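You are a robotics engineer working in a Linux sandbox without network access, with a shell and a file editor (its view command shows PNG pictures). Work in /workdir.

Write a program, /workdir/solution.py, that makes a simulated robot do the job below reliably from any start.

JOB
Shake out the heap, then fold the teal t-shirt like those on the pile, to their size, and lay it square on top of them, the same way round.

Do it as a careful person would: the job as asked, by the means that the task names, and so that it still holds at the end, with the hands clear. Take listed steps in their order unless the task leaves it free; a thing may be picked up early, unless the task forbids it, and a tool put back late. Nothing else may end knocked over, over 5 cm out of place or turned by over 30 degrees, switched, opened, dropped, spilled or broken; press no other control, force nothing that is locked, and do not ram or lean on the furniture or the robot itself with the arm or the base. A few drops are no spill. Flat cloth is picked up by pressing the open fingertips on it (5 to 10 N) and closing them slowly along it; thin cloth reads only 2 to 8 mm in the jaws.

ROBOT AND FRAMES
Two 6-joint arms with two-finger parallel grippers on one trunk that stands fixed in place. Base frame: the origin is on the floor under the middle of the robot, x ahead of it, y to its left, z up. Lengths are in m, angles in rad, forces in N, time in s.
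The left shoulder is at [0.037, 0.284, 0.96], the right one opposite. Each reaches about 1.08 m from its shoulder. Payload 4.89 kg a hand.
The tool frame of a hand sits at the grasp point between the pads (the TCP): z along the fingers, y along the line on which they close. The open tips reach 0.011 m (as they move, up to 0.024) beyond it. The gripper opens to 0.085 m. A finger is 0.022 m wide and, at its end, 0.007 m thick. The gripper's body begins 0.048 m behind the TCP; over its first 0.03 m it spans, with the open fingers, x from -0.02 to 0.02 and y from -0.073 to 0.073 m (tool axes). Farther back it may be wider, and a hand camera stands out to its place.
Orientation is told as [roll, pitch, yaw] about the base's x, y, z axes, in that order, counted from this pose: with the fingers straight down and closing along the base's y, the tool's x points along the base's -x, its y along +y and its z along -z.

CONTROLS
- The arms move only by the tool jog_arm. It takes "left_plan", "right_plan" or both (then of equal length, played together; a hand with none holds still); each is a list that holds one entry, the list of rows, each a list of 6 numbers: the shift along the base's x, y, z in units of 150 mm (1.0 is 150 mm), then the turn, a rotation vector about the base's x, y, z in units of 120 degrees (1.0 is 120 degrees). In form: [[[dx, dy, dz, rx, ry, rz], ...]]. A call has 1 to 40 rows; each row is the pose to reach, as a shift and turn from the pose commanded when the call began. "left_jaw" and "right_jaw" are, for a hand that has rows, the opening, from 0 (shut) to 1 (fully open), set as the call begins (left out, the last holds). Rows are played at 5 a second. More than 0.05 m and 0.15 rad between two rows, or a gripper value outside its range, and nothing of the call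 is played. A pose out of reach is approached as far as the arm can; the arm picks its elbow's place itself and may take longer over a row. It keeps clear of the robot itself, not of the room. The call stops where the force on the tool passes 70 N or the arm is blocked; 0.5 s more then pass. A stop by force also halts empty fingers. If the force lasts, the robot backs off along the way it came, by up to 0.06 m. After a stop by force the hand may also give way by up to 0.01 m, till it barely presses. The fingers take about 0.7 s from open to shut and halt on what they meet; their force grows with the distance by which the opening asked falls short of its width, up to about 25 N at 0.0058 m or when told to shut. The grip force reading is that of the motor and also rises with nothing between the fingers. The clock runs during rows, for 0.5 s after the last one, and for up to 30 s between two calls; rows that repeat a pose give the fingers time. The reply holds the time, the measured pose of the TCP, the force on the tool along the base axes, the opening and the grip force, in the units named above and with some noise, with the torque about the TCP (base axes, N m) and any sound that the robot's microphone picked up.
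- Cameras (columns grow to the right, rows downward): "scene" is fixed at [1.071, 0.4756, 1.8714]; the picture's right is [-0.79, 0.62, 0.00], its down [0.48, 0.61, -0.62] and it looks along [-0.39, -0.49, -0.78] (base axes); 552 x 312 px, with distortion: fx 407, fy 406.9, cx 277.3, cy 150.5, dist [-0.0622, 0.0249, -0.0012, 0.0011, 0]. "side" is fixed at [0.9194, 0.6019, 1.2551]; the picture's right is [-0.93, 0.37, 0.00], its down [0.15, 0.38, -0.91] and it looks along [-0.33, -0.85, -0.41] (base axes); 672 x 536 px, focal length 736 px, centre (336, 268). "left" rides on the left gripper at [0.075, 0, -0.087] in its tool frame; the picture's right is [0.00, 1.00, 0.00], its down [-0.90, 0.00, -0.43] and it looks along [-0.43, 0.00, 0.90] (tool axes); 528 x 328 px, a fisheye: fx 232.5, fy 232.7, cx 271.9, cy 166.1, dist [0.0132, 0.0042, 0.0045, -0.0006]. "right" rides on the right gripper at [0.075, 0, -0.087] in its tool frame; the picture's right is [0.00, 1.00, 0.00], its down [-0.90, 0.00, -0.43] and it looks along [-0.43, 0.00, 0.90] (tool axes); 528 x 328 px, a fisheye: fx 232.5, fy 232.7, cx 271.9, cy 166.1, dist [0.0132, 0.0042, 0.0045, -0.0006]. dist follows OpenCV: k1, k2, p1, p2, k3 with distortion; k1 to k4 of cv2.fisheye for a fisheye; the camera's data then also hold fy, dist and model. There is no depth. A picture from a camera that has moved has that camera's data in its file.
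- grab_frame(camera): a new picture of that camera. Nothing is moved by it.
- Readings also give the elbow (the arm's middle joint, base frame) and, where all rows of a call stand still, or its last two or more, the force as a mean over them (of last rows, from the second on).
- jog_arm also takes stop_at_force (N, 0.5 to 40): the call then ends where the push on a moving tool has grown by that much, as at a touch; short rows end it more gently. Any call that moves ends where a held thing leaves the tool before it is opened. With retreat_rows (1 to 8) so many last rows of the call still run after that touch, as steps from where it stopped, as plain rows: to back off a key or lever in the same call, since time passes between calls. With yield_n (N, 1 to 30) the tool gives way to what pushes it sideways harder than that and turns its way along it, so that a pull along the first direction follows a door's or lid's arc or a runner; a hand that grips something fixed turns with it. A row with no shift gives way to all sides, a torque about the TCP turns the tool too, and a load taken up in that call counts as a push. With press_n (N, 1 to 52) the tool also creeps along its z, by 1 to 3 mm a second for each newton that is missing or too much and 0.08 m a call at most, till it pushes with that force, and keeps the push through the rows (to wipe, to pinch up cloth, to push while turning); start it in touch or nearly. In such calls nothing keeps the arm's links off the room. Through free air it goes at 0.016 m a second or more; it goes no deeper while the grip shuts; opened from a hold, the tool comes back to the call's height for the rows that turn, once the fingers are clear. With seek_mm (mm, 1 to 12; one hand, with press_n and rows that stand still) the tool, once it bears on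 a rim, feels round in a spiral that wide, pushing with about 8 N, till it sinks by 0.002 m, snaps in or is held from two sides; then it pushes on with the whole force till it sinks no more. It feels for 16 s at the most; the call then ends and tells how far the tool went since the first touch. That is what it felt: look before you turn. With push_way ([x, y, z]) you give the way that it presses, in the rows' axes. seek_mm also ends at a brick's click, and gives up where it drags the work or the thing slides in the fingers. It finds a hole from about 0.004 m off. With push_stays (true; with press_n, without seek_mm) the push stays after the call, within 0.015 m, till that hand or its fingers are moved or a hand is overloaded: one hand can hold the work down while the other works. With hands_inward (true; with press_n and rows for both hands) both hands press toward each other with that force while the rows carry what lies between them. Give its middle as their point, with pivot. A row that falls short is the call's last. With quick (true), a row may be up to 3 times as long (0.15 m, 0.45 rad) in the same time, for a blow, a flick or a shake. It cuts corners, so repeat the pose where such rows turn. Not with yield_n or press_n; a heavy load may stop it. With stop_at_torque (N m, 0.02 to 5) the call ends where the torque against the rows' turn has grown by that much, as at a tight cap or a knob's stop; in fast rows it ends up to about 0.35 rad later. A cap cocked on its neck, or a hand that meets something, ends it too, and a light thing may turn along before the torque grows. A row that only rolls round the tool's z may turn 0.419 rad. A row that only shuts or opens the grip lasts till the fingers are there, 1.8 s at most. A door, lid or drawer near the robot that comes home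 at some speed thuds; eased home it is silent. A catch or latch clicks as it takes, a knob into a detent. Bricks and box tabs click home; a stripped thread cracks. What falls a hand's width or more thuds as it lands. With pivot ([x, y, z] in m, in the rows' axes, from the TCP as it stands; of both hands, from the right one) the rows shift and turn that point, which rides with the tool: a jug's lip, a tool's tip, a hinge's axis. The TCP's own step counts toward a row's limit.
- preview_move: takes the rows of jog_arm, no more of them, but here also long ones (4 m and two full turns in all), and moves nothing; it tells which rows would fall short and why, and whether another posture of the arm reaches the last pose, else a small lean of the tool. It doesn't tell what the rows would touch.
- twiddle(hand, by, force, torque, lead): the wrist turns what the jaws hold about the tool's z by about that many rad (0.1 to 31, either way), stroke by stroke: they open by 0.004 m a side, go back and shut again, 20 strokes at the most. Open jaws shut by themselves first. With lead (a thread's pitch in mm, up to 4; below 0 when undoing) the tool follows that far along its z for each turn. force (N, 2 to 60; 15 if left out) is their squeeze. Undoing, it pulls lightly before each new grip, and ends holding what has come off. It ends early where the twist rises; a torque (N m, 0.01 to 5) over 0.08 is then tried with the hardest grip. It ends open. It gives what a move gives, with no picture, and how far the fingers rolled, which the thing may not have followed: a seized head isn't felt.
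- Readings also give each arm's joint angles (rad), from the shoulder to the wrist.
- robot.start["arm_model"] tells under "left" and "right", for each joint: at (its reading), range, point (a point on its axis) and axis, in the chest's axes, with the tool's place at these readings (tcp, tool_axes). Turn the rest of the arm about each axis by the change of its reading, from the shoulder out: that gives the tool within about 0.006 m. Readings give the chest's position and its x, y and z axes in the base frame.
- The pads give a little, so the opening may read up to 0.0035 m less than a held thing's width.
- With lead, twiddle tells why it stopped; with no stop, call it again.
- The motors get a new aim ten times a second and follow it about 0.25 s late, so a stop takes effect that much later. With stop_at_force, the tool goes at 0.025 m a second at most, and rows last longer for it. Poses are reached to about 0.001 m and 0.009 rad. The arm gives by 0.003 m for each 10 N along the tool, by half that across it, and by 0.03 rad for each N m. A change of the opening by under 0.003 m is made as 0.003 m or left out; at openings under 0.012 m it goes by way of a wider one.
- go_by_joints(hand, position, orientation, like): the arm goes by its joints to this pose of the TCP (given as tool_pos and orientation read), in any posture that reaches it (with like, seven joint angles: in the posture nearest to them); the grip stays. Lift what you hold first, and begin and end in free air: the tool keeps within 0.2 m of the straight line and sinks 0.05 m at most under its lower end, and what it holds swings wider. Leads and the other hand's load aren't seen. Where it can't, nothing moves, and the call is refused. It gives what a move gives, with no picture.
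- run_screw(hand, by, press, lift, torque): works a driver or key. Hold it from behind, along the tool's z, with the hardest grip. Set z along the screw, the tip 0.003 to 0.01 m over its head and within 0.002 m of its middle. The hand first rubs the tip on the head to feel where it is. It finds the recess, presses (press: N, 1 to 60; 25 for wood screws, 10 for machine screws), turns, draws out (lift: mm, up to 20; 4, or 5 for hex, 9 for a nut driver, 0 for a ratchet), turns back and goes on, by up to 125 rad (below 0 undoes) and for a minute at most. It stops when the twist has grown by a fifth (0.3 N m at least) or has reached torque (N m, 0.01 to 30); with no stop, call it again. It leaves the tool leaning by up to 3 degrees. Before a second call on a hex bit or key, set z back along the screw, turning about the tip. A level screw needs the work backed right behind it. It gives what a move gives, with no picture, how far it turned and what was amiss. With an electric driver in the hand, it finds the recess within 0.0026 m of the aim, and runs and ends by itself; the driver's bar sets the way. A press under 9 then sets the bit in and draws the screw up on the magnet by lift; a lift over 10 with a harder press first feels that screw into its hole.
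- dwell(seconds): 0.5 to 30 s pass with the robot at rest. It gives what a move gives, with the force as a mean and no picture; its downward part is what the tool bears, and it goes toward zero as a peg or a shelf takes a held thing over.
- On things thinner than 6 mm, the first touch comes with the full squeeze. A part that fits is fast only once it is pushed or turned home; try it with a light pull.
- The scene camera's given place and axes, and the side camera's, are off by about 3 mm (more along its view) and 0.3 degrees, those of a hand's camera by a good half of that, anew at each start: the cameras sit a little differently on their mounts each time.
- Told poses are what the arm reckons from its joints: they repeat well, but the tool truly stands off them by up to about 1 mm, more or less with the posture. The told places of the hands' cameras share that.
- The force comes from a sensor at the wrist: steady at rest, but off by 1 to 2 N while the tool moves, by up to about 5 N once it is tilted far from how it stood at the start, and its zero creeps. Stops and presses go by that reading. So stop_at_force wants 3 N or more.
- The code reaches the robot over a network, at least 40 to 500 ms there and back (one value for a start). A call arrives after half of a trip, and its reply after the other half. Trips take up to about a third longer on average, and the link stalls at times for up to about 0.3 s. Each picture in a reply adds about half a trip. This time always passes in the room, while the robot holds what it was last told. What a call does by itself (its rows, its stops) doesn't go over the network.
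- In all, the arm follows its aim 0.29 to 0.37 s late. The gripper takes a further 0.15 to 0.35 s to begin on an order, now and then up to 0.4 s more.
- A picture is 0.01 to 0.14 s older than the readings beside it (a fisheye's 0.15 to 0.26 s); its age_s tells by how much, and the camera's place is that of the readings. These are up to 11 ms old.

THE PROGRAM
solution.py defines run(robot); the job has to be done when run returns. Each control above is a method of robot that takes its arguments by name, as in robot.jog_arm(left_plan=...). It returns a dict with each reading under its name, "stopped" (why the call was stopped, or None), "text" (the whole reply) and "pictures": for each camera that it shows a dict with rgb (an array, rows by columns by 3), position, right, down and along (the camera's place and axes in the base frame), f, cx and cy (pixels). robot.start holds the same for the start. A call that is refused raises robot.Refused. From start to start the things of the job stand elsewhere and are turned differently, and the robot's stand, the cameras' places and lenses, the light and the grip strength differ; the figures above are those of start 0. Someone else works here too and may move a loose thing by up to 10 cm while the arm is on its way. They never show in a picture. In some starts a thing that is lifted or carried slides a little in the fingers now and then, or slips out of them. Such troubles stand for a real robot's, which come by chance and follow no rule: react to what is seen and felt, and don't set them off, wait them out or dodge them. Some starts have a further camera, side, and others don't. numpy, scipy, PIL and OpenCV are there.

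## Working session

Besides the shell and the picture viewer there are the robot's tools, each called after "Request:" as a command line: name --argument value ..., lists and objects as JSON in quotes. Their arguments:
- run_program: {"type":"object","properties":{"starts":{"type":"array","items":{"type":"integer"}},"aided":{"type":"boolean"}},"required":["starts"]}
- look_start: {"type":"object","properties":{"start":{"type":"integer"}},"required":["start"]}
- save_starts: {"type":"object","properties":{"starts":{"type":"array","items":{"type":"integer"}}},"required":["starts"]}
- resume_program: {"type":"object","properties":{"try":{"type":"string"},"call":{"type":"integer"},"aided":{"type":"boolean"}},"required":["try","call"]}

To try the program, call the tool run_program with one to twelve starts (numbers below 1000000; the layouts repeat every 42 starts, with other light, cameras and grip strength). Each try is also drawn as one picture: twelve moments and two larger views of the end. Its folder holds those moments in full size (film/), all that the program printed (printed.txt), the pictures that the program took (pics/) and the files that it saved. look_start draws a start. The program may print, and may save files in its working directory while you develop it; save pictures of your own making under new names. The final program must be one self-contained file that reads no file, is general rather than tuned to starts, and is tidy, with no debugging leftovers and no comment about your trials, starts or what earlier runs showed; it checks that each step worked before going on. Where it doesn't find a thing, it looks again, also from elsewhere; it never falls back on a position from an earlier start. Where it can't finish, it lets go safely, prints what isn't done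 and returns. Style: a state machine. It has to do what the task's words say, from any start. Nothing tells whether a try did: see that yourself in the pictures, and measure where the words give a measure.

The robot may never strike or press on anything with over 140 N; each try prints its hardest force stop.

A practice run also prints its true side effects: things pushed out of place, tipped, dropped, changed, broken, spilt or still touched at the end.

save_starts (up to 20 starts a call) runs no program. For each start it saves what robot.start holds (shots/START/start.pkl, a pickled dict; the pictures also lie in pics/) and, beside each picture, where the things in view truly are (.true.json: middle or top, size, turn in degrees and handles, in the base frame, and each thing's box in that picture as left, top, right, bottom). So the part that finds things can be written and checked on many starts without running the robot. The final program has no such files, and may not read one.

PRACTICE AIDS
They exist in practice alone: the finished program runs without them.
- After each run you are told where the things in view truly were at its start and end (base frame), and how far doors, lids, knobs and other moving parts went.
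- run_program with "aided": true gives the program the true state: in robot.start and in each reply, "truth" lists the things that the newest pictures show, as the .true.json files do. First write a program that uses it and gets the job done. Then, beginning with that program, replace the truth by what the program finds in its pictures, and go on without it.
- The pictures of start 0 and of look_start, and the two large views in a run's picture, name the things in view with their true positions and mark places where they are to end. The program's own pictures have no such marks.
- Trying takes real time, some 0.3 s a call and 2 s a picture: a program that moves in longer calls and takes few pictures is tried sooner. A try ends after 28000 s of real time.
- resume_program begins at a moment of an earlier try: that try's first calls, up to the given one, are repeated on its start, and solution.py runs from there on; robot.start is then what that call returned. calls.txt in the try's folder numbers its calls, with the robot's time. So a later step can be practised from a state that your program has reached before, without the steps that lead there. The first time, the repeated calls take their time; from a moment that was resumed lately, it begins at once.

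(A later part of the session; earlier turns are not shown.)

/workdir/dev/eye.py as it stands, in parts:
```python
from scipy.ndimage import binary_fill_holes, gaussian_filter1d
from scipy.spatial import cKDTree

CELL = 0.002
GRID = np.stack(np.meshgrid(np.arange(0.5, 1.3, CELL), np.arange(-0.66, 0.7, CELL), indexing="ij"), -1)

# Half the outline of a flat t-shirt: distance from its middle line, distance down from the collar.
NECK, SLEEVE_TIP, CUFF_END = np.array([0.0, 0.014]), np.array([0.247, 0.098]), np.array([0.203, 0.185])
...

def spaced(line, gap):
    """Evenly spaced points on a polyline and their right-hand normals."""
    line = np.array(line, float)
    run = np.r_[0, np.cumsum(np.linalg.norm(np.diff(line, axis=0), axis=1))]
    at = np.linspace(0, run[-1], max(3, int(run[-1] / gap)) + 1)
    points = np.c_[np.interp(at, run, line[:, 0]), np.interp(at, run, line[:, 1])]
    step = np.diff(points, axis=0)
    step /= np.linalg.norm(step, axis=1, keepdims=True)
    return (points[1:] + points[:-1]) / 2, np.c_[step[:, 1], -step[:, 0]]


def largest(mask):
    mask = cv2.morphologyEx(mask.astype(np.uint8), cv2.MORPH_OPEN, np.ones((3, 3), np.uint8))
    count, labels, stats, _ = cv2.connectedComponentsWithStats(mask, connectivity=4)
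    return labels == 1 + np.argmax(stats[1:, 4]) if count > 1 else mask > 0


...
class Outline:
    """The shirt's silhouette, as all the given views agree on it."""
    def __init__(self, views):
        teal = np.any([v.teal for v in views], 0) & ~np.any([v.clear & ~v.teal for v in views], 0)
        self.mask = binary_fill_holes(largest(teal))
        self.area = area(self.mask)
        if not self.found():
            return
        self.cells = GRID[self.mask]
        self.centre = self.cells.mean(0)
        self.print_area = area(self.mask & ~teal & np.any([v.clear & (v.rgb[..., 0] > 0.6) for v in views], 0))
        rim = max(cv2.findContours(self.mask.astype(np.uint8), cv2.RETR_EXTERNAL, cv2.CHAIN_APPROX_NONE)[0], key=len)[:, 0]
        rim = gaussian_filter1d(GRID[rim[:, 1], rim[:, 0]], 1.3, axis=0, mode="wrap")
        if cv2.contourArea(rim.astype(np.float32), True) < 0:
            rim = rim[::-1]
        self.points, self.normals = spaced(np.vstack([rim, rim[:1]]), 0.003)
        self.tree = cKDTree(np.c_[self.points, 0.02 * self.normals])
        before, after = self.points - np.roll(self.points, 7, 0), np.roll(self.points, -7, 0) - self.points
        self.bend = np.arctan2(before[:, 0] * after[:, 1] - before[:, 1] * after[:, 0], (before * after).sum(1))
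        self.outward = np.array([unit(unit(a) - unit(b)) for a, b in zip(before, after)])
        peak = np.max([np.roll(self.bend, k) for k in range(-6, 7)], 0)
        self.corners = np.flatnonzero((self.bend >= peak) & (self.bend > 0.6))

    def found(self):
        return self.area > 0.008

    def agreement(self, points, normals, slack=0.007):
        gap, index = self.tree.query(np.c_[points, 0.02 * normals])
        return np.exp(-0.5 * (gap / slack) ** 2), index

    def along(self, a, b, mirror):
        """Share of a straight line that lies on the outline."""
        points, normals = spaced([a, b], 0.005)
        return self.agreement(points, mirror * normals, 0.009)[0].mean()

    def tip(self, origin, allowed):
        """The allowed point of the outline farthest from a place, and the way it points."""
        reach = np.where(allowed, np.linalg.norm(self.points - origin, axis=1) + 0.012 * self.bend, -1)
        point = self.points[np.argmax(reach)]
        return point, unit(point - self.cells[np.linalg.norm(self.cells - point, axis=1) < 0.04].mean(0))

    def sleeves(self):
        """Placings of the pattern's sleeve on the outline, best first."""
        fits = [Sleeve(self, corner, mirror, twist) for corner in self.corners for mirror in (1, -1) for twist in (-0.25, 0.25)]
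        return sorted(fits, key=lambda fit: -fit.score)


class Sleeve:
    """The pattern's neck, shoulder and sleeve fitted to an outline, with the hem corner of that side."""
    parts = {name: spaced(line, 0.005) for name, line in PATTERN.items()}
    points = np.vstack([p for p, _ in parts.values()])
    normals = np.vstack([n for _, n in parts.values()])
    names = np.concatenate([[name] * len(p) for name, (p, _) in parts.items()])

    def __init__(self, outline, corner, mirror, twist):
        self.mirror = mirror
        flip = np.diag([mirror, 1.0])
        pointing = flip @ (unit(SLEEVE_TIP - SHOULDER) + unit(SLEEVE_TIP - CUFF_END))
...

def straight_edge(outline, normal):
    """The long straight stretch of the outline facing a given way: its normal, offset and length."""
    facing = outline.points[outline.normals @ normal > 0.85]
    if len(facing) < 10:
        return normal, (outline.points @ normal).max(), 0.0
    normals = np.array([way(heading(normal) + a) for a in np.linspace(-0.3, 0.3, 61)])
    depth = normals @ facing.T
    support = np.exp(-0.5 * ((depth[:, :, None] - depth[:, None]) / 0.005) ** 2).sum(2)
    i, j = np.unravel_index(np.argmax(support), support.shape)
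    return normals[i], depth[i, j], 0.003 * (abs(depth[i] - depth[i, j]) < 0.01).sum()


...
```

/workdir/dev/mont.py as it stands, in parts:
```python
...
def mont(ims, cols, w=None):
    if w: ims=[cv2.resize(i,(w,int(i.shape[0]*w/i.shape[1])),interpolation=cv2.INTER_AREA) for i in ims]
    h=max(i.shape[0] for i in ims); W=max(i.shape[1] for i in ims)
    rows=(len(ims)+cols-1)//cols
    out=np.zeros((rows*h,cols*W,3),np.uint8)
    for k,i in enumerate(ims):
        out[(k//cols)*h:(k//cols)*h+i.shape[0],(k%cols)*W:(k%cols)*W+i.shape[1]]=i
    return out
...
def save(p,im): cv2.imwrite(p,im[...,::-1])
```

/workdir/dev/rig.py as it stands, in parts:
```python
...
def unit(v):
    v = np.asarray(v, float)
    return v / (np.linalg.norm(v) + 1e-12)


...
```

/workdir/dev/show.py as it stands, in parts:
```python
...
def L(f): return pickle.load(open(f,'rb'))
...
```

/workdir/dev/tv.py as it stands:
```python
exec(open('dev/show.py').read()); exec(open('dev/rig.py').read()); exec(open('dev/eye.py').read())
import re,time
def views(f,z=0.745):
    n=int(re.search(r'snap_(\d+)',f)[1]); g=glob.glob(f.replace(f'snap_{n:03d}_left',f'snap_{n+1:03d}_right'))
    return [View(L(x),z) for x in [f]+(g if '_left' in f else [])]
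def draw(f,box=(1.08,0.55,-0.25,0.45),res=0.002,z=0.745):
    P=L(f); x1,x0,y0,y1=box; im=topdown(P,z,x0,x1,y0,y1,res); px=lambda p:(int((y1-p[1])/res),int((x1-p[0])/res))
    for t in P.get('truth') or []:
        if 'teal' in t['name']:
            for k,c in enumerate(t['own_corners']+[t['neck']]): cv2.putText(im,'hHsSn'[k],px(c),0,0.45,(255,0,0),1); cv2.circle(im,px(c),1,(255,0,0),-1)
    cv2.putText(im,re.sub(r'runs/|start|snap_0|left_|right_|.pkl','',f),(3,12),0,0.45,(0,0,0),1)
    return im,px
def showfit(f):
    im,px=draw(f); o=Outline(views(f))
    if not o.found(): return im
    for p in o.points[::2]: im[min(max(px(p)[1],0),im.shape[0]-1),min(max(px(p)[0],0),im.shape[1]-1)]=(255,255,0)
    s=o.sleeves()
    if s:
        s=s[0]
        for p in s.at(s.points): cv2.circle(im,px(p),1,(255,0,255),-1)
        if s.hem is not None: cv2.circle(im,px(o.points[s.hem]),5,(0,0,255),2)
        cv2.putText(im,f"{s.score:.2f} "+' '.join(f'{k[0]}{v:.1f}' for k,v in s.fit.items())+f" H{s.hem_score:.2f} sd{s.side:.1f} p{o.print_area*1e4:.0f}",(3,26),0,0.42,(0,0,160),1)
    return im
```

View /workdir/view/t.png

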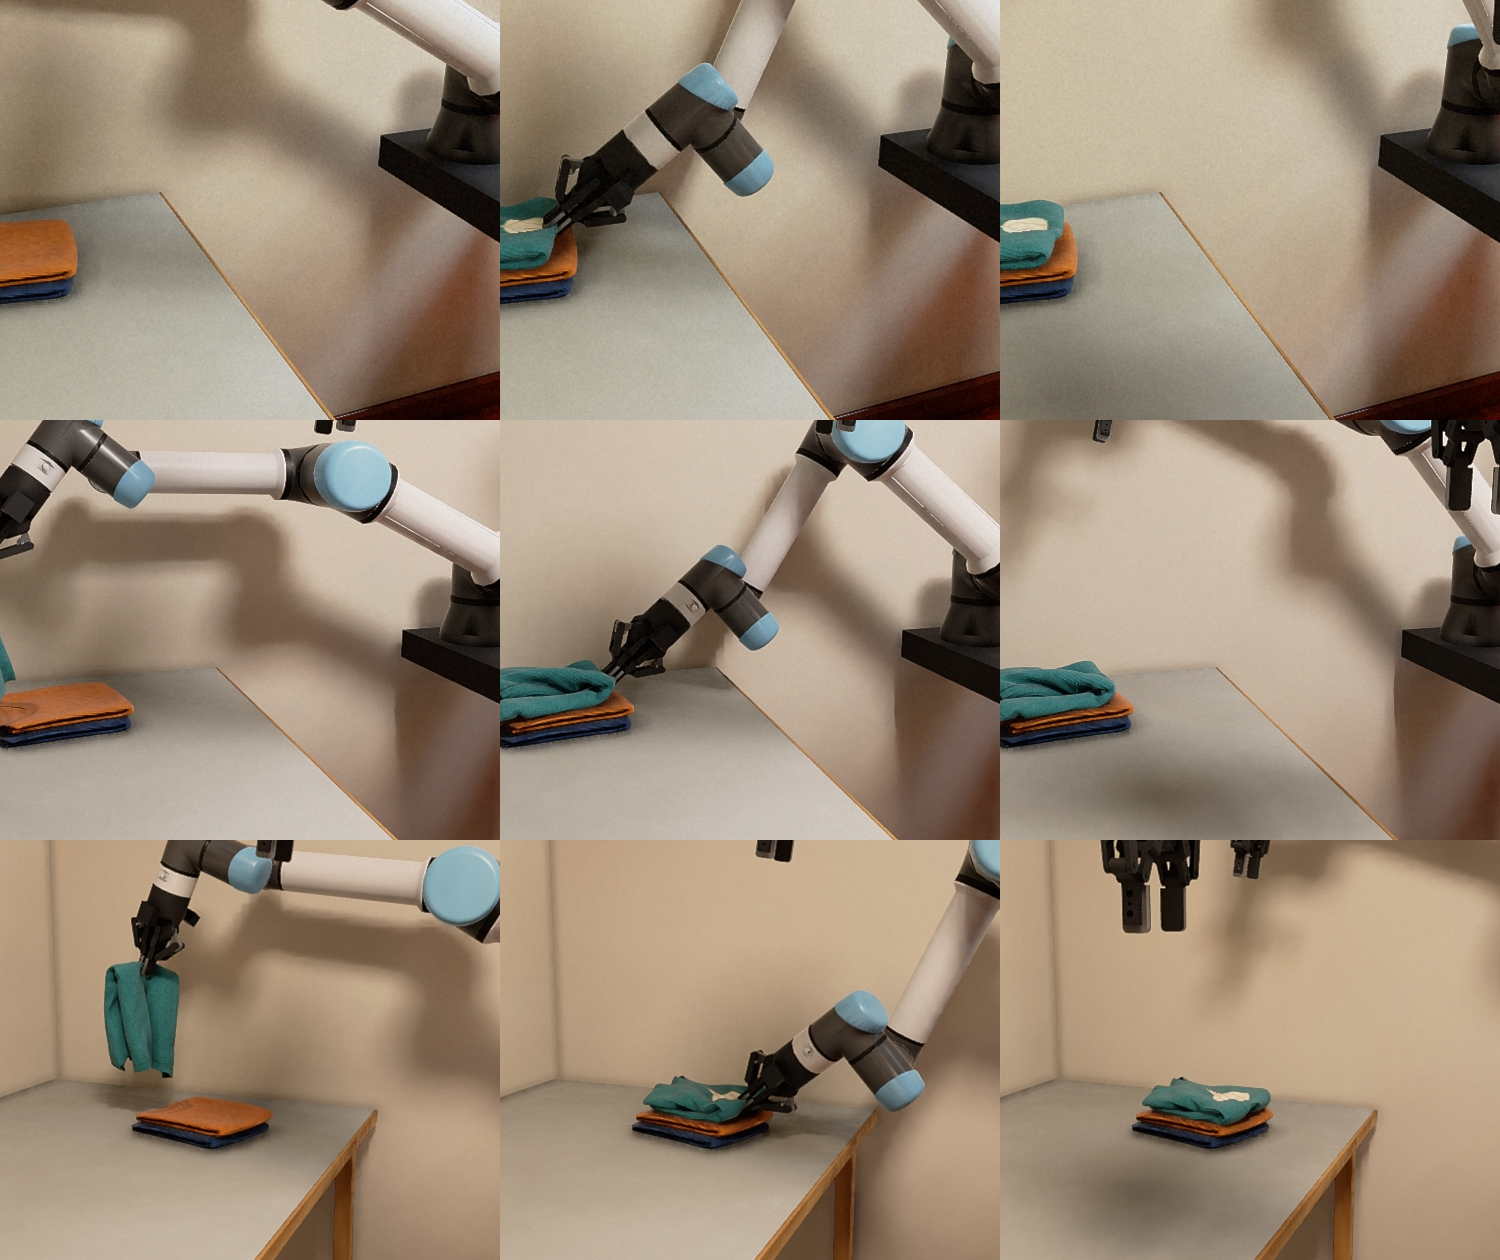

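```bash
cd /workdir && for i in 0 5 10 3; do echo == $i; awk '/STATE fold_near/{p=1} p' runs/008_start$i/log.txt | head -48 | grep -E 'snap.*(left|right|end)|strip|packet|SETB' | cut -c1-170 | head -12; done; awk '/STATE fold_near/{p=1} p' runs/008_start10/log.txt | grep '^  #' | cut -c1-190
```

```text
== 0
  snap 43 left  [[0.69, 0.229, 0.752], [0.732, 0.213, 0.747], [0.708, -0.122, 0.745], [0.776, -0.095, 0.764]] [0.735, -0.188, 0.742] 0.5 0.774
  snap 44 right  [[0.69, 0.229, 0.752], [0.732, 0.213, 0.747], [0.708, -0.122, 0.745], [0.776, -0.095, 0.764]] [0.735, -0.188, 0.742] 0.5 0.774
strip 0.192 0.424 0.169 0.01 1.001 [0.16  0.166 0.166 0.167 0.169 0.17  0.175 0.182 0.187]
  snap 45 left  [[0.713, -0.128, 0.786], [0.769, -0.193, 0.756], [0.708, -0.127, 0.745], [0.777, -0.103, 0.755]] [0.737, -0.193, 0.742] 0.25 0.804
  snap 46 right  [[0.713, -0.128, 0.786], [0.769, -0.193, 0.756], [0.708, -0.127, 0.745], [0.777, -0.103, 0.755]] [0.737, -0.193, 0.742] 0.25 0.804
packet 0.194 0.181 0.003 0.937 [0.175 0.175 0.176 0.177 0.181 0.182 0.183 0.185 0.183]
  snap 47 right  [[0.713, -0.128, 0.786], [0.769, -0.193, 0.756], [0.708, -0.127, 0.745], [0.777, -0.103, 0.755]] [0.737, -0.193, 0.742] 0.25 0.804
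  snap 48 left  [[0.98, -0.329, 0.789], [1.013, -0.393, 0.824], [1.056, -0.366, 0.874], [1.027, -0.425, 0.902]] [1.035, -0.382, 0.81] 0.1 1.027
  snap 51 right  [[0.959, -0.321, 0.783], [0.987, -0.423, 0.792], [0.956, -0.353, 0.82], [0.917, -0.424, 0.794]] [1.006, -0.392, 0.782] 0.25 0.824
  snap 52 side end [[0.959, -0.321, 0.783], [0.987, -0.423, 0.792], [0.956, -0.353, 0.82], [0.917, -0.424, 0.794]] [1.006, -0.392, 0.782] 0.25 0.824
== 5
  snap 18 left  [[0.723, -0.151, 0.746], [0.701, -0.141, 0.765], [0.752, 0.181, 0.78], [0.71, 0.196, 0.75]] [0.76, 0.262, 0.742] 0.49 0.78
  snap 19 right  [[0.723, -0.151, 0.746], [0.701, -0.141, 0.765], [0.752, 0.181, 0.78], [0.71, 0.196, 0.75]] [0.76, 0.262, 0.742] 0.49 0.78
strip 0.194 0.419 0.164 0.009 0.993 [0.149 0.161 0.166 0.162 0.164 0.166 0.173 0.177 0.179]
  snap 20 left  [[0.777, 0.185, 0.781], [0.73, 0.27, 0.763], [0.759, 0.2, 0.764], [0.711, 0.201, 0.748]] [0.757, 0.269, 0.742] 0.24 0.802
  snap 21 right  [[0.777, 0.185, 0.781], [0.73, 0.27, 0.763], [0.759, 0.2, 0.764], [0.711, 0.201, 0.748]] [0.757, 0.269, 0.742] 0.24 0.802
packet 0.196 0.172 0.005 0.96 [0.17  0.168 0.17  0.172 0.172 0.172 0.174 0.176 0.176]
  snap 22 right  [[0.777, 0.185, 0.781], [0.73, 0.27, 0.763], [0.759, 0.2, 0.764], [0.711, 0.201, 0.748]] [0.757, 0.269, 0.742] 0.24 0.802
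  snap 23 left  [[1.05, -0.242, 0.79], [1.083, -0.312, 0.808], [1.047, -0.272, 0.878], [1.108, -0.302, 0.864]] [1.08, -0.285, 0.808] 0.1 1.019
  snap 26 right  [[1.061, -0.226, 0.794], [1.051, -0.337, 0.789], [1.0, -0.274, 0.802], [1.017, -0.332, 0.818]] [1.055, -0.284, 0.783] 0.24 0.843
  snap 27 side end [[1.061, -0.226, 0.794], [1.051, -0.337, 0.789], [1.0, -0.274, 0.802], [1.017, -0.332, 0.818]] [1.055, -0.284, 0.783] 0.24 0.843
== 10
  snap 16 left  [[0.751, -0.139, 0.747], [0.7, -0.138, 0.754], [0.77, 0.187, 0.765], [0.699, 0.192, 0.752]] [0.74, 0.275, 0.742] 0.53 0.769
  snap 17 right  [[0.751, -0.139, 0.747], [0.7, -0.138, 0.754], [0.77, 0.187, 0.765], [0.699, 0.192, 0.752]] [0.74, 0.275, 0.742] 0.53 0.769
strip 0.194 0.425 0.175 0.008 0.997 [0.168 0.17  0.174 0.174 0.174 0.174 0.178 0.184 0.186]
  snap 18 left  [[0.787, 0.273, 0.751], [0.715, 0.279, 0.744], [0.774, 0.179, 0.752], [0.695, 0.183, 0.749]] [0.735, 0.264, 0.742] 0.28 0.775
  snap 19 right  [[0.787, 0.273, 0.751], [0.715, 0.279, 0.744], [0.774, 0.179, 0.752], [0.695, 0.183, 0.749]] [0.735, 0.264, 0.742] 0.28 0.775
packet 0.216 0.19 0.004 0.938 [0.18  0.182 0.186 0.188 0.19  0.19  0.194 0.196 0.196]
  snap 20 right  [[0.787, 0.273, 0.751], [0.715, 0.279, 0.744], [0.774, 0.179, 0.752], [0.695, 0.183, 0.749]] [0.735, 0.264, 0.742] 0.28 0.775
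  snap 21 left  [[1.006, -0.299, 0.848], [0.982, -0.352, 0.819], [1.02, -0.307, 0.935], [1.012, -0.357, 0.921]] [1.076, -0.348, 0.857] 0.1 1.051
  snap 24 right  [[0.958, -0.282, 0.797], [0.957, -0.351, 0.795], [0.887, -0.266, 0.798], [0.884, -0.336, 0.799]] [0.959, -0.329, 0.811] 0.25 0.826
  snap 25 side end [[0.958, -0.282, 0.797], [0.957, -0.351, 0.795], [0.887, -0.266, 0.798], [0.884, -0.336, 0.799]] [0.959, -0.329, 0.811] 0.25 0.826
== 3
  snap 44 left  [[0.655, 0.306, 0.767], [0.74, 0.306, 0.751], [0.684, -0.024, 0.758], [0.763, -0.009, 0.778]] [0.739, -0.1, 0.742] 0.45 0.783
  snap 45 right  [[0.655, 0.306, 0.767], [0.74, 0.306, 0.751], [0.684, -0.024, 0.758], [0.763, -0.009, 0.778]] [0.739, -0.1, 0.742] 0.45 0.783
strip 0.18 0.416 0.154 0.004 0.987 [0.148 0.154 0.158 0.158 0.156 0.154 0.152 0.148 0.148]
SETBACK the side folds are uneven
  snap 46 left  [[0.655, 0.306, 0.767], [0.74, 0.306, 0.751], [0.684, -0.024, 0.758], [0.763, -0.009, 0.778]] [0.739, -0.1, 0.742] 0.45 0.783
  snap 47 right  [[0.655, 0.306, 0.767], [0.74, 0.306, 0.751], [0.684, -0.024, 0.758], [0.763, -0.009, 0.778]] [0.739, -0.1, 0.742] 0.45 0.783
  snap 48 right  [[0.623, 0.23, 0.775], [0.642, 0.209, 0.741], [0.677, 0.455, 0.773], [0.71, 0.539, 0.743]] [0.744, 0.608, 0.755] 0.33 0.803
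  snap 49 right  [[0.739, 0.603, 0.786], [0.739, 0.593, 0.784], [0.663, 0.322, 0.741], [0.664, 0.359, 0.751]] [0.711, 0.242, 0.742] 0.34 0.806
  snap 50 right  [[0.713, 0.218, 0.754], [0.61, 0.25, 0.753], [0.738, 0.434, 0.765], [0.709, 0.443, 0.77]] [0.746, 0.58, 0.768] 0.31 0.805
  #72 t=179.0 real=890 n=16 left_jaw right_jaw l:[0.62  0.17  0.743] w=39.5 F=[0.4, -0.2, -0.4] r:[ 0.734 -0.145  0.742] w=40.3 F=[0.1, -0.1, 0.4]  
  #73 t=180.5 real=901 n=3 press_n l:[0.621 0.17  0.74 ] w=40.0 F=[-0.5, -1.6, 7.0] r:[ 0.734 -0.145  0.74 ] w=40.9 F=[-0.4, -0.2, 7.2]  
  #74 t=182.1 real=914 n=1 press_n left_jaw right_jaw l:[0.621 0.17  0.742] w=2.5 F=[1.3, -0.9, 6.0] r:[ 0.735 -0.145  0.742] w=3.1 F=[0.6, 1.4, 5.9]  
  #75 t=183.9 real=929 n=5 l:[0.508 0.187 0.757] w=2.5 F=[0.0, -0.7, -0.5] r:[ 0.601 -0.128  0.757] w=3.1 F=[-0.2, -0.3, 0.0]  
  #76 t=187.8 real=960 n=15 l:[0.766 0.188 0.769] w=2.5 F=[0.3, 0.3, 1.2] r:[ 0.673 -0.128  0.77 ] w=3.1 F=[0.6, -1.5, -2.7]  
  #77 t=189.4 real=973 n=1 left_jaw right_jaw l:[0.766 0.188 0.769] w=44.8 F=[0.1, 0.7, 0.9] r:[ 0.673 -0.128  0.769] w=45.1 F=[0.4, -1.7, -2.5]  
  #78 t=193.7 real=985 n=17 left_jaw right_jaw l:[0.698 0.224 1.198] w=59.6 F=[0.3, 0.1, -1.0] r:[ 0.699 -0.067  1.198] w=60.5 F=[-0.8, 0.1, 0.0]  
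  #81 t=198.2 real=995 n=14 left_jaw right_jaw l:[ 0.79  -0.142  0.746] w=44.8 F=[-0.6, 0.1, 0.8] r:[ 0.666 -0.143  0.746] w=45.1 F=[-2.4, 0.8, 2.2]  
  #82 t=199.9 real=1007 n=4 press_n l:[ 0.79  -0.142  0.745] w=45.1 F=[-1.2, 0.1, 5.6] r:[ 0.666 -0.142  0.745] w=45.6 F=[-2.5, -0.4, 4.2]  
  #83 t=201.7 real=1023 n=1 press_n left_jaw right_jaw l:[ 0.791 -0.143  0.745] w=2.8 F=[-0.6, 1.4, 5.5] r:[ 0.667 -0.142  0.746] w=2.8 F=[-1.5, 0.3, 4.8]  
  #84 t=206.1 real=1057 n=17 l:[0.809 0.224 0.782] w=2.8 F=[-1.6, -0.3, -0.3] r:[0.668 0.232 0.784] w=2.8 F=[-1.0, 0.3, 1.6]  
  #85 t=208.3 real=1076 n=1 left_jaw right_jaw l:[0.81  0.224 0.782] w=44.8 F=[-0.7, 0.2, -0.2] r:[0.668 0.231 0.785] w=45.1 F=[-2.2, 0.0, 1.8]  
  #86 t=210.0 real=1090 n=4 l:[0.81  0.314 0.893] w=44.8 F=[-0.2, -0.3, -0.8] r:[0.668 0.141 0.894] w=45.1 F=[-1.5, 0.7, 1.4]  
  #87 t=212.8 real=1092 n=9 left_jaw right_jaw l:[0.699 0.224 1.197] w=59.9 F=[-0.1, -0.3, -0.8] r:[ 0.7   -0.067  1.199] w=60.5 F=[-0.3, 0.6, 0.2]  
  #90 t=215.2 real=1099 n=4 l:[0.619 0.37  1.117] w=59.9 F=[0.0, -0.3, -0.5]  
  #91 t=217.4 real=1101 n=7 right_jaw r:[ 0.771 -0.297  1.199] w=60.5 F=[-0.3, 0.8, 0.6]  
  #93 t=221.5 real=1108 n=14 right_jaw r:[0.741 0.077 0.752] w=75.3 F=[-0.2, -0.6, -0.1]  
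  #94 t=223.1 real=1121 n=4 press_n r:[0.741 0.077 0.742] w=75.3 F=[-0.2, 0.0, 1.5]  
  #95 t=229.0 real=1191 n=1 press_n right_jaw r:[0.742 0.077 0.748] w=5.9 F=[0.6, 0.9, 5.6]  
  #96 t=235.2 real=1262 n=27 r:[ 1.015 -0.333  1.025] w=4.5 F=[-1.4, 0.8, 0.6]  
  #97 t=237.7 real=1298 n=8 left_jaw l:[0.619 0.064 1.198] w=59.9 F=[-0.4, -0.2, -1.2]  
  #100 t=242.7 real=1355 n=17 r:[ 0.791 -0.277  0.799] w=4.5 F=[-1.6, 0.1, 3.7]  
  #102 t=244.5 real=1377 n=1 right_jaw r:[ 0.791 -0.277  0.799] w=30.5 F=[-2.5, 0.0, 3.9]  
  #103 t=247.5 real=1395 n=10 r:[ 0.743 -0.265  0.904] w=30.5 F=[-2.6, 1.0, 4.2] l:[0.619 0.369 1.117] w=59.9 F=[0.4, -0.1, -1.1]  
  #104 t=250.8 real=1398 n=12 right_jaw r:[ 0.791 -0.297  1.196] w=60.5 F=[-0.9, 0.3, -0.1]  
```

```bash
cd /workdir && for i in 0 3 5 10 2 7; do echo == $i; grep -A8 -E '^crease' runs/008_start$i/log.txt | grep -E 'dragged|snap.*left' | tail -8 | cut -c6-150; done; python3 - <<'E'
exec(open('dev/tv.py').read())
ims=[]
for i,n in ((0,35),(0,41),(3,42),(5,16),(10,14),(7,20)):
    f=glob.glob(f'runs/008_start{i}/snap_{n:03d}_left*')[0]
    g=glob.glob(f'runs/008_start{i}/snap_{n+(1 if i in (5,10) else 0):03d}_*')[0]
    ims.append(cv2.convertScaleAbs(draw(g,(1.02,0.58,-0.18,0.36),0.0009)[0],alpha=1.5 if i==0 else 1.1))
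save('view/t.png',mont(ims,3))
E
```

```text
== 0
p 31 side dragged [[0.988, 0.205, 0.775], [0.724, 0.221, 0.751], [0.61, -0.101, 0.743], [1.021, -0.112, 0.813]] [0.857, -0.197, 0.742] 0.91 0.819
p 32 left  [[0.887, 0.212, 0.753], [0.724, 0.221, 0.751], [0.61, -0.101, 0.743], [0.837, -0.12, 0.752]] [0.857, -0.197, 0.742] 0.76 0.767
p 34 side dragged [[0.743, 0.262, 0.751], [0.99, 0.206, 0.778], [1.049, -0.116, 0.811], [0.605, -0.062, 0.742]] [0.842, -0.178, 0.742] 0.93 0.818
p 35 left  [[0.743, 0.262, 0.751], [0.896, 0.218, 0.754], [0.832, -0.116, 0.758], [0.605, -0.062, 0.742]] [0.842, -0.178, 0.742] 0.78 0.765
p 37 side dragged [[0.988, 0.208, 0.78], [0.744, 0.255, 0.742], [0.589, -0.045, 0.743], [1.051, -0.119, 0.808]] [0.822, -0.168, 0.742] 0.93 0.815
p 38 left  [[0.885, 0.222, 0.755], [0.744, 0.255, 0.742], [0.589, -0.045, 0.743], [0.837, -0.119, 0.756]] [0.821, -0.168, 0.742] 0.77 0.764
p 40 side dragged [[0.734, 0.244, 0.749], [0.993, 0.207, 0.766], [1.025, -0.114, 0.809], [0.618, -0.083, 0.743]] [0.858, -0.188, 0.742] 0.9 0.82
p 41 left  [[0.734, 0.244, 0.749], [0.886, 0.213, 0.747], [0.838, -0.12, 0.746], [0.618, -0.083, 0.743]] [0.858, -0.188, 0.742] 0.74 0.769
== 3
p 38 side dragged [[0.978, 0.309, 0.781], [0.738, 0.351, 0.746], [0.622, 0.012, 0.743], [1.046, -0.016, 0.812]] [0.873, -0.08, 0.742] 0.89 0.828
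p 39 left  [[0.89, 0.319, 0.756], [0.738, 0.351, 0.746], [0.622, 0.012, 0.743], [0.832, -0.007, 0.753]] [0.872, -0.081, 0.742] 0.75 0.771
p 41 side dragged [[0.721, 0.322, 0.748], [0.983, 0.309, 0.773], [1.032, -0.028, 0.812], [0.635, -0.006, 0.745]] [0.88, -0.095, 0.742] 0.91 0.828
p 42 left  [[0.721, 0.322, 0.748], [0.882, 0.312, 0.751], [0.81, -0.016, 0.757], [0.635, -0.006, 0.745]] [0.88, -0.096, 0.742] 0.74 0.77
p 53 side dragged [[0.789, -0.046, 0.751], [1.034, -0.021, 0.826], [0.861, 0.254, 0.741], [0.856, 0.237, 0.752]] [0.982, 0.292, 0.761] 0.4 0.826
p 54 left  [[0.789, -0.046, 0.751], [0.825, -0.01, 0.759], [0.856, 0.25, 0.741], [0.852, 0.233, 0.752]] [0.927, 0.298, 0.742] 0.34 0.796
p 61 side dragged [[0.993, -0.112, 0.764], [0.855, -0.028, 0.756], [1.034, 0.215, 0.807], [0.725, -0.029, 0.747]] [0.849, 0.19, 0.742] 0.53 0.821
p 62 left  [[0.979, -0.133, 0.76], [0.855, -0.028, 0.755], [0.831, 0.209, 0.748], [0.725, -0.029, 0.747]] [0.843, 0.192, 0.742] 0.48 0.783
== 5
p 12 side dragged [[0.709, -0.153, 0.747], [0.986, -0.134, 0.786], [1.035, 0.202, 0.806], [0.625, 0.176, 0.75]] [0.87, 0.268, 0.742] 0.91 0.824
p 13 left  [[0.709, -0.153, 0.747], [0.893, -0.143, 0.76], [0.825, 0.195, 0.749], [0.625, 0.176, 0.75]] [0.869, 0.269, 0.742] 0.75 0.766
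p 15 side dragged [[0.977, -0.141, 0.775], [0.751, -0.168, 0.756], [0.624, 0.163, 0.742], [1.039, 0.198, 0.813]] [0.871, 0.264, 0.742] 0.91 0.825
p 16 left  [[0.9, -0.153, 0.745], [0.751, -0.168, 0.756], [0.624, 0.163, 0.742], [0.827, 0.191, 0.753]] [0.871, 0.264, 0.742] 0.75 0.768
== 10
p 10 side dragged [[0.828, -0.164, 0.752], [1.039, -0.04, 0.818], [0.991, 0.283, 0.776], [0.618, 0.087, 0.753]] [0.787, 0.279, 0.742] 0.9 0.818
p 11 left  [[0.839, -0.158, 0.752], [0.813, -0.025, 0.755], [0.908, 0.288, 0.772], [0.618, 0.087, 0.753]] [0.787, 0.279, 0.742] 0.71 0.776
p 13 side dragged [[0.985, -0.125, 0.778], [0.725, -0.147, 0.755], [0.62, 0.176, 0.746], [1.042, 0.192, 0.813]] [0.862, 0.274, 0.742] 0.93 0.82
p 14 left  [[0.893, -0.141, 0.748], [0.725, -0.147, 0.755], [0.62, 0.176, 0.746], [0.829, 0.188, 0.756]] [0.862, 0.274, 0.742] 0.78 0.763
== 2
p 48 left  [[0.885, 0.301, 0.755], [0.737, 0.322, 0.744], [0.611, 0.006, 0.747], [0.821, -0.044, 0.753]] [0.852, -0.096, 0.742] 0.7 0.774
p 55 side dragged [[1.003, 0.296, 0.779], [0.726, 0.308, 0.749], [0.629, -0.002, 0.748], [1.042, -0.033, 0.815]] [0.87, -0.096, 0.742] 0.88 0.819
p 56 left  [[0.91, 0.308, 0.765], [0.725, 0.308, 0.748], [0.629, -0.002, 0.748], [0.828, -0.029, 0.751]] [0.871, -0.095, 0.742] 0.7 0.772
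p 58 side dragged [[1.024, 0.199, 0.799], [0.883, 0.265, 0.749], [0.691, -0.033, 0.747], [0.876, -0.084, 0.75]] [0.925, -0.155, 0.745] 0.65 0.822
p 59 left  [[0.828, 0.203, 0.742], [0.882, 0.266, 0.748], [0.689, -0.029, 0.747], [0.866, -0.085, 0.749]] [0.912, -0.163, 0.742] 0.5 0.788
p 66 side dragged [[1.005, -0.144, 0.77], [0.773, -0.16, 0.742], [0.611, 0.095, 0.749], [1.045, 0.197, 0.813]] [0.828, 0.238, 0.742] 0.85 0.815
p 67 left  [[0.914, -0.152, 0.753], [0.773, -0.16, 0.742], [0.611, 0.095, 0.749], [0.83, 0.193, 0.757]] [0.827, 0.239, 0.742] 0.69 0.774
p 69 side dragged [[0.766, -0.186, 0.755], [0.997, -0.144, 0.768], [1.041, 0.193, 0.814], [0.612, 0.124, 0.743]] [0.846, 0.251, 0.742] 0.89 0.816
== 7
p 35 side dragged [[0.983, -0.142, 0.765], [0.737, -0.152, 0.749], [0.634, 0.175, 0.745], [1.035, 0.188, 0.816]] [0.878, 0.248, 0.742] 0.85 0.825
p 36 left  [[0.892, -0.14, 0.754], [0.737, -0.152, 0.749], [0.634, 0.175, 0.745], [0.829, 0.188, 0.753]] [0.878, 0.248, 0.742] 0.71 0.769
p 38 side dragged [[0.998, 0.189, 0.794], [1.049, 0.002, 0.816], [0.716, 0.006, 0.744], [0.659, 0.202, 0.746]] [0.637, 0.046, 0.744] 0.68 0.822
p 39 left  [[0.889, 0.159, 0.761], [0.818, 0.059, 0.769], [0.716, 0.007, 0.743], [0.658, 0.202, 0.746]] [0.637, 0.046, 0.744] 0.56 0.79
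p 46 side dragged [[0.981, 0.273, 0.778], [1.035, -0.035, 0.812], [0.75, -0.07, 0.759], [0.713, 0.316, 0.75]] [0.658, 0.06, 0.742] 0.87 0.823
p 47 left  [[0.897, 0.278, 0.748], [0.829, -0.018, 0.755], [0.75, -0.07, 0.759], [0.713, 0.316, 0.75]] [0.658, 0.06, 0.742] 0.74 0.766
p 53 side dragged [[0.988, -0.147, 0.752], [0.733, -0.149, 0.754], [0.639, 0.181, 0.743], [1.035, 0.188, 0.815]] [0.891, 0.257, 0.742] 0.87 0.826
p 54 left  [[0.898, -0.152, 0.747], [0.732, -0.149, 0.753], [0.639, 0.181, 0.743], [0.822, 0.182, 0.755]] [0.89, 0.257, 0.742] 0.7 0.773
```

View /workdir/view/t.png

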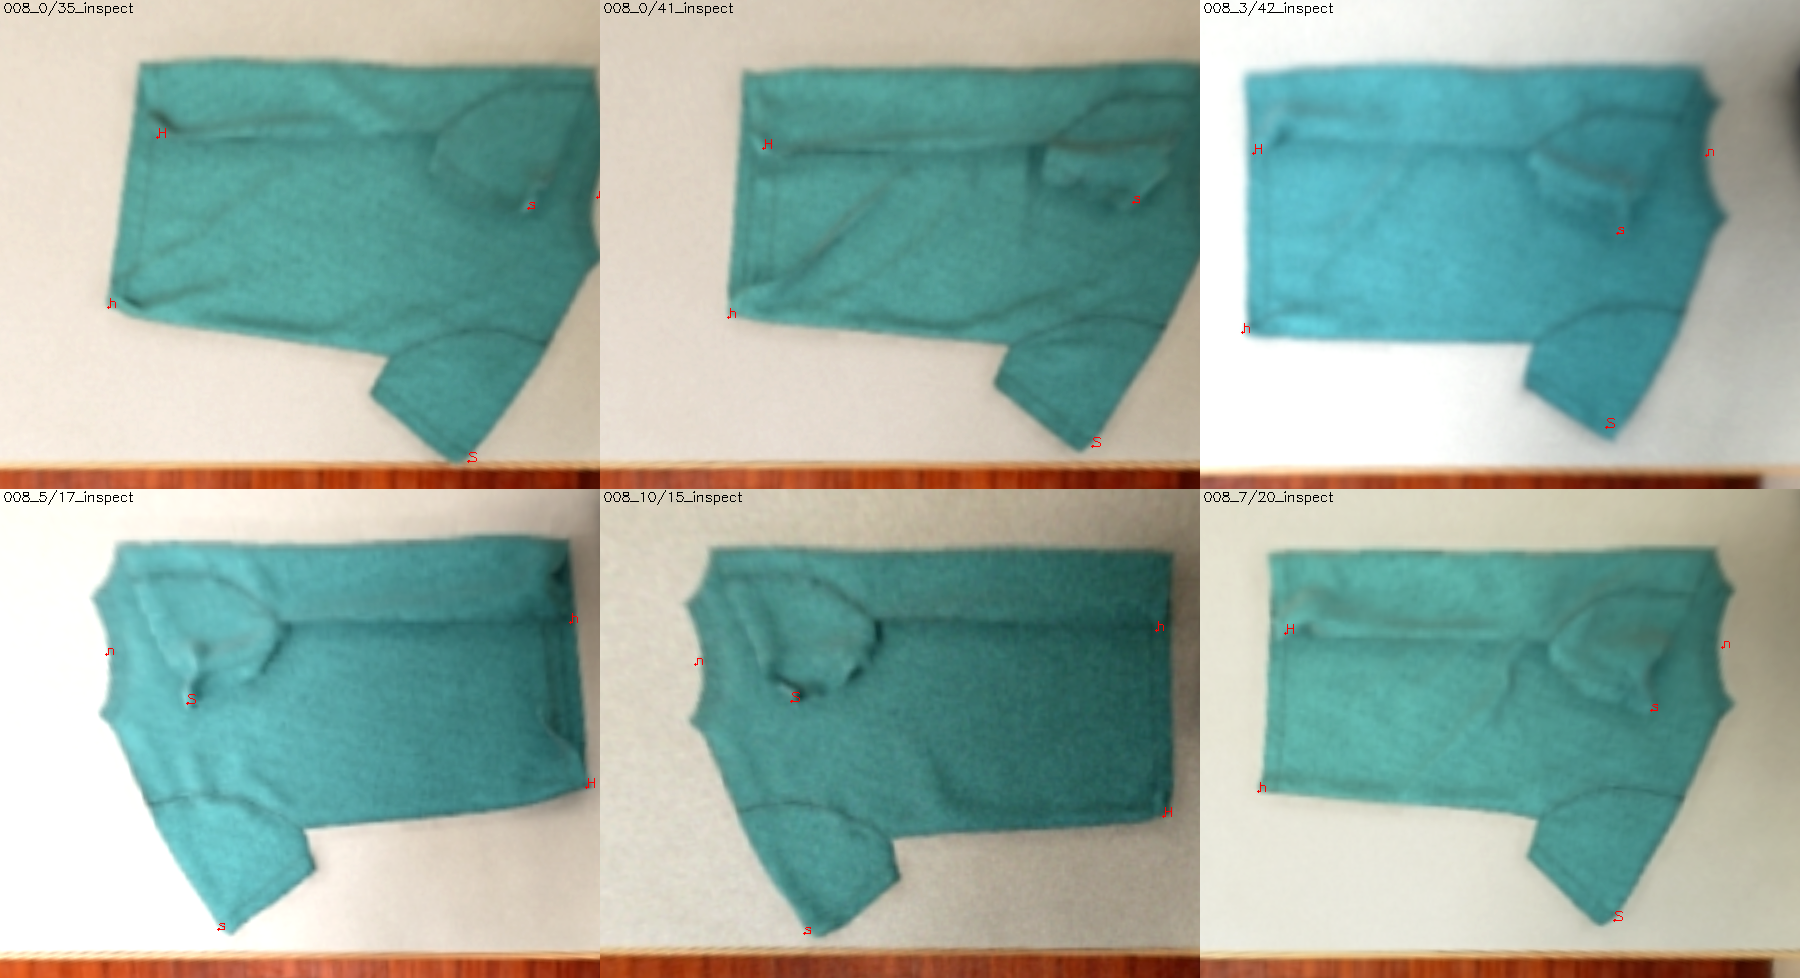

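```bash
cd /workdir && cat > dev/ds.py <<'E'
exec(open('dev/tv.py').read())
import os
def dataset():
    D=pickle.load(open('dev/ds.pkl','rb')) if os.path.exists('dev/ds.pkl') else {}
    for f in sorted(glob.glob('runs/*/snap_*left_*')):
        if f in D or not re.search('inspect|diag|fold1',f): continue
        P=L(f); t=[t for t in P.get('truth') or [] if 'teal' in t['name']]
        if not t: continue
        vs=views(f); o=Outline(vs)
        if o.found(): D[f]=(np.packbits(o.mask),t[0],o.print_area)
    pickle.dump(D,open('dev/ds.pkl','wb')); return D
class FV:
    def __init__(s,m): s.teal=np.unpackbits(m)[:GRID.shape[0]*GRID.shape[1]].reshape(GRID.shape[:2])>0; s.clear=s.teal&False; s.rgb=np.zeros(GRID.shape[:2]+(1,))
E
cat > /tmp/a.py <<'E'
exec(open('dev/ds.py').read())
D=dataset(); print(len(D))
rows=[]
for f,(m,t,pa) in D.items():
    o=Outline([FV(m)]); P=o.points; n=len(P); C=np.array(t['own_corners'])[:,:2]
    b=lambda k: (lambda u,v: np.arctan2(u[:,0]*v[:,1]-u[:,1]*v[:,0],(u*v).sum(1)))(P-np.roll(P,k,0),np.roll(P,-k,0)-P)
    bend=o.bend
    low=np.min([np.roll(bend,k) for k in range(-6,7)],0); pits=np.flatnonzero((bend<=low)&(bend<-0.5))
    for a in pits:
        for mi in (1,-1):
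            for tip in o.corners:
                arc=(mi*(a-tip))%n*0.003
                if not 0.06<arc<0.19: continue
                for h in o.corners:
                    run=(mi*(h-a))%n*0.003
                    if not 0.1<run<0.45: continue
                    ok=any(np.linalg.norm(P[tip]-C[s])<0.035 and np.linalg.norm(P[h]-C[k])<0.04 for k,s in ((1,2),(0,3)))
                    sl=P[tip]-P[a]; sd=P[h]-P[a]; sh=P[(tip-mi*30)%n]-P[tip]
                    ang=lambda u,v: mi*math.atan2(u[0]*v[1]-u[1]*v[0],u@v)
                    rows.append((ok,bend[a],arc,np.linalg.norm(sl),bend[tip],np.linalg.norm(sd),np.linalg.norm(sd)/run,bend[h],ang(-sl,sd),ang(sh,-sl),np.linalg.norm(sh),np.linalg.norm(P[h]-P[tip])))
R=np.array(rows); np.set_printoptions(precision=3,suppress=True,linewidth=150)
print('pit arc sleeve tipbend side straight hembend ang(sl,sd) ang(sh,sl) sh span')
for ok in (1,0):
    X=R[R[:,0]==ok,1:]; print(ok,len(X)); print(np.percentile(X,[3,15,50,85,97],axis=0))
E
time python3 /tmp/a.py
```

```text
117
pit arc sleeve tipbend side straight hembend ang(sl,sd) ang(sh,sl) sh span
1 101
[[-1.614  0.078  0.076  0.993  0.127  0.628  0.845 -1.106 -1.799  0.083  0.208]
 [-1.555  0.111  0.097  1.105  0.201  0.9    1.105 -0.912 -1.394  0.087  0.282]
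 [-1.404  0.126  0.109  1.248  0.244  0.984  1.298 -0.778 -1.277  0.089  0.328]
 [-1.06   0.132  0.113  1.411  0.254  0.991  1.643 -0.576 -1.141  0.089  0.342]
 [-0.693  0.135  0.116  2.019  0.26   0.993  1.938  0.246 -0.598  0.089  0.35 ]]
0 684
[[-1.767  0.066  0.056  0.615  0.092  0.36   0.608 -1.222 -2.69   0.067  0.081]
 [-1.407  0.09   0.078  0.744  0.123  0.53   0.74  -0.596 -2.086  0.08   0.155]
 [-0.786  0.126  0.107  1.037  0.186  0.767  1.032  0.623 -1.74   0.086  0.227]
 [-0.635  0.177  0.146  1.383  0.273  0.917  1.438  2.016 -1.213  0.089  0.35 ]
 [-0.51   0.186  0.163  2.038  0.355  0.986  1.961  2.682  2.833  0.089  0.443]]
real	0m18.724s
user	0m19.023s
sys	0m0.279s
```

```bash
cd /workdir && python3 - <<'E'
s=open('dev/eye.py').read()
a=s.index('# Half the outline'); b=s.index('def spaced')
s=s[:a]+'''# Half the outline of the flat t-shirt: distance from its middle line, distance down from the collar.
NECK_POINT, SLEEVE_TIP = np.array([0.052, 0.0]), np.array([0.247, 0.098])
ARMPIT, HEM_CORNER = np.array([0.168, 0.177]), np.array([0.157, 0.43])


'''+s[b:]
a=s.index('        before, after = self.points'); b=s.index('def straight_edge')
s=s[:a].replace("        self.tree = cKDTree(np.c_[self.points, 0.02 * self.normals])\n","")+'''        before, after = self.points - np.roll(self.points, 7, 0), np.roll(self.points, -7, 0) - self.points
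        self.bend = swing(before, after)
        self.outward = np.array([unit(unit(a) - unit(b)) for a, b in zip(before, after)])
        self.corners, self.notches = (np.flatnonzero((bend >= maximum_filter1d(bend, 13, mode="wrap")) & (bend > 0.5))
                                      for bend in (self.bend, -self.bend))

    def found(self):
        return self.area > 0.008

    def tip(self, origin, allowed):
        """The allowed point of the outline farthest from a place, and the way it points."""
        reach = np.where(allowed, np.linalg.norm(self.points - origin, axis=1) + 0.012 * self.bend, -1)
        point = self.points[np.argmax(reach)]
        return point, unit(point - self.cells[np.linalg.norm(self.cells - point, axis=1) < 0.04].mean(0))

    def run(self, start, end, sense):
        """Length of the outline between two of its points, going round in one sense."""
        return (sense * (end - start)) % len(self.points) * STEP

    def flanks(self):
        """The flanks that the outline shows, the truest first, one for each armpit."""
        best = []
        for armpit in self.notches:
            tried = [Flank(self, tip, armpit, hem, sense) for sense in (1, -1)
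                     for tip in self.corners if 0.06 < self.run(tip, armpit, sense) < 0.19
                     for hem in self.corners if 0.1 < self.run(armpit, hem, sense) < 0.4]
            best += sorted(tried, key=lambda flank: flank.misfit)[:1]
        return sorted(best, key=lambda flank: flank.misfit)


class Flank:
    """One side of the shirt on its outline: sleeve tip, armpit and hem corner."""

    def __init__(self, outline, tip, armpit, hem, sense):
        self.tip, self.armpit, self.hem = outline.points[[tip, armpit, hem]]
        self.tip_way, self.hem_way = outline.outward[[tip, hem]]
        self.top = outline.points[(tip - sense * np.arange(120)) % len(outline.points)]
        self.sense = sense
        sleeve, side = self.armpit - self.tip, self.hem - self.armpit
        self.side = np.linalg.norm(side)
        self.misfit = np.linalg.norm([
            min(0, -outline.bend[armpit] - 1.35) / 0.45,
            min(0, outline.bend[tip] - 1.2) / 0.45,
            min(0, outline.bend[hem] - 1.25) / 0.4,
            (outline.run(tip, armpit, sense) - 0.127) / 0.027,
            (np.linalg.norm(sleeve) - 0.11) / 0.02,
            (self.side - 0.25) / 0.045,
            (self.side / outline.run(armpit, hem, sense) - 1) / 0.13,
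            (sense * swing(sleeve, side) + 0.78) / 0.33,
            (sense * swing(self.top[30] - self.tip, sleeve) + 1.27) / 0.35])


'''+s[b:]
s=s.replace("from scipy.ndimage import binary_fill_holes, gaussian_filter1d\nfrom scipy.spatial import cKDTree\n","from scipy.ndimage import binary_fill_holes, gaussian_filter1d, maximum_filter1d\n").replace("CELL = 0.002\n","CELL, STEP = 0.002, 0.003\n").replace("rim[:1]]), 0.003)","rim[:1]]), STEP)").replace("0.003 * (abs(depth[i]","STEP * (abs(depth[i]")
s=s.replace('''def largest(mask)''','''def swing(a, b):
    """Angle from one level direction to another."""
    return np.arctan2(a[..., 0] * b[..., 1] - a[..., 1] * b[..., 0], (a * b).sum(-1))


def largest(mask)''')
open('dev/eye.py','w').write(s)
s=open('dev/tv.py').read()
a=s.index('    s=o.sleeves()')
s=s[:a]+'''    F=[x for x in o.flanks() if x.misfit<5][:2]
    for x,c in zip(F,((255,0,255),(0,0,255))):
        cv2.polylines(im,[np.int32([px(x.tip),px(x.armpit),px(x.hem)])],False,c,1); cv2.circle(im,px(x.tip),4,c,1)
    cv2.putText(im,' '.join(f'{x.misfit:.1f}/{x.side:.2f}' for x in F)+f" p{o.print_area*1e4:.0f} A{o.area:.3f}",(3,26),0,0.42,(0,0,160),1)
    return im
'''
open('dev/tv.py','w').write(s)
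E
cat > /tmp/a.py <<'E'
exec(open('dev/ds.py').read())
D=dataset(); out=[]
for f,(m,t,pa) in D.items():
    o=Outline([FV(m)]); C=np.array(t['own_corners'])[:,:2]; F=o.flanks()
    if not F: out.append((99,'none',f)); continue
    x=F[0]; d=min((np.linalg.norm(x.tip-C[s])+np.linalg.norm(x.hem-C[k]),np.linalg.norm(x.tip-C[s]),np.linalg.norm(x.hem-C[k])) for k,s in ((1,2),(0,3)))
    out.append((x.misfit,'ok' if d[1]<0.035 and d[2]<0.045 else f'BAD({d[1]:.2f},{d[2]:.2f})',f))
out.sort()
print(' '.join(f"{m:.1f}{'' if k=='ok' else k}" for m,k,f in out))
save('view/t.png',mont([showfit(f) for m,k,f in out if 1.9<m<4.6 or (k!='ok' and m<2)][:36],6))
E
python3 /tmp/a.py
```

```text
0.2 0.2 0.2 0.3 0.3 0.3 0.3 0.3 0.3 0.3 0.3 0.3 0.3 0.4 0.4 0.4 0.4 0.4 0.4 0.4 0.4 0.4 0.4 0.4 0.4 0.4 0.5 0.5 0.5 0.5 0.5 0.5 0.5 0.5 0.5 0.5 0.5 0.6 0.6 0.6 0.6 0.6 0.7 0.7 0.8 0.8 0.8 0.9 0.9 1.0 1.0 1.0 1.1 1.1 1.2 1.2 1.3 1.3 1.3BAD(0.01,0.05) 1.4 1.4BAD(0.01,0.07) 1.4 1.5 1.5 1.6BAD(0.00,0.12) 1.6BAD(0.01,0.06) 1.6 1.8BAD(0.05,0.00) 1.8 1.8BAD(0.01,0.14) 1.8BAD(0.00,0.06) 1.9 1.9 1.9BAD(0.00,0.05) 1.9BAD(0.01,0.15) 2.1BAD(0.01,0.07) 2.1BAD(0.01,0.07) 2.1BAD(0.09,0.30) 2.2 2.2BAD(0.01,0.05) 2.3BAD(0.01,0.10) 2.3 2.3BAD(0.01,0.08) 2.5BAD(0.01,0.12) 2.5BAD(0.01,0.12) 2.5BAD(0.01,0.11) 2.5BAD(0.28,0.02) 2.6 2.6BAD(0.01,0.05) 2.6BAD(0.01,0.06) 2.8BAD(0.01,0.06) 2.9 2.9 3.2BAD(0.28,0.26) 3.4BAD(0.01,0.13) 3.8BAD(0.07,0.01) 3.8 3.8BAD(0.01,0.08) 4.0BAD(0.16,0.02) 4.3BAD(0.11,0.00) 4.3BAD(0.16,0.20) 4.5BAD(0.01,0.14) 4.6BAD(0.18,0.43) 4.7BAD(0.02,0.17) 5.2BAD(0.09,0.15) 5.3BAD(0.09,0.16) 5.4BAD(0.09,0.15) 5.9BAD(0.02,0.17) 6.5BAD(0.05,0.09) 6.5BAD(0.05,0.09) 6.6BAD(0.04,0.09) 99.0none 99.0none 99.0none 99.0none 99.0none 99.0none
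```

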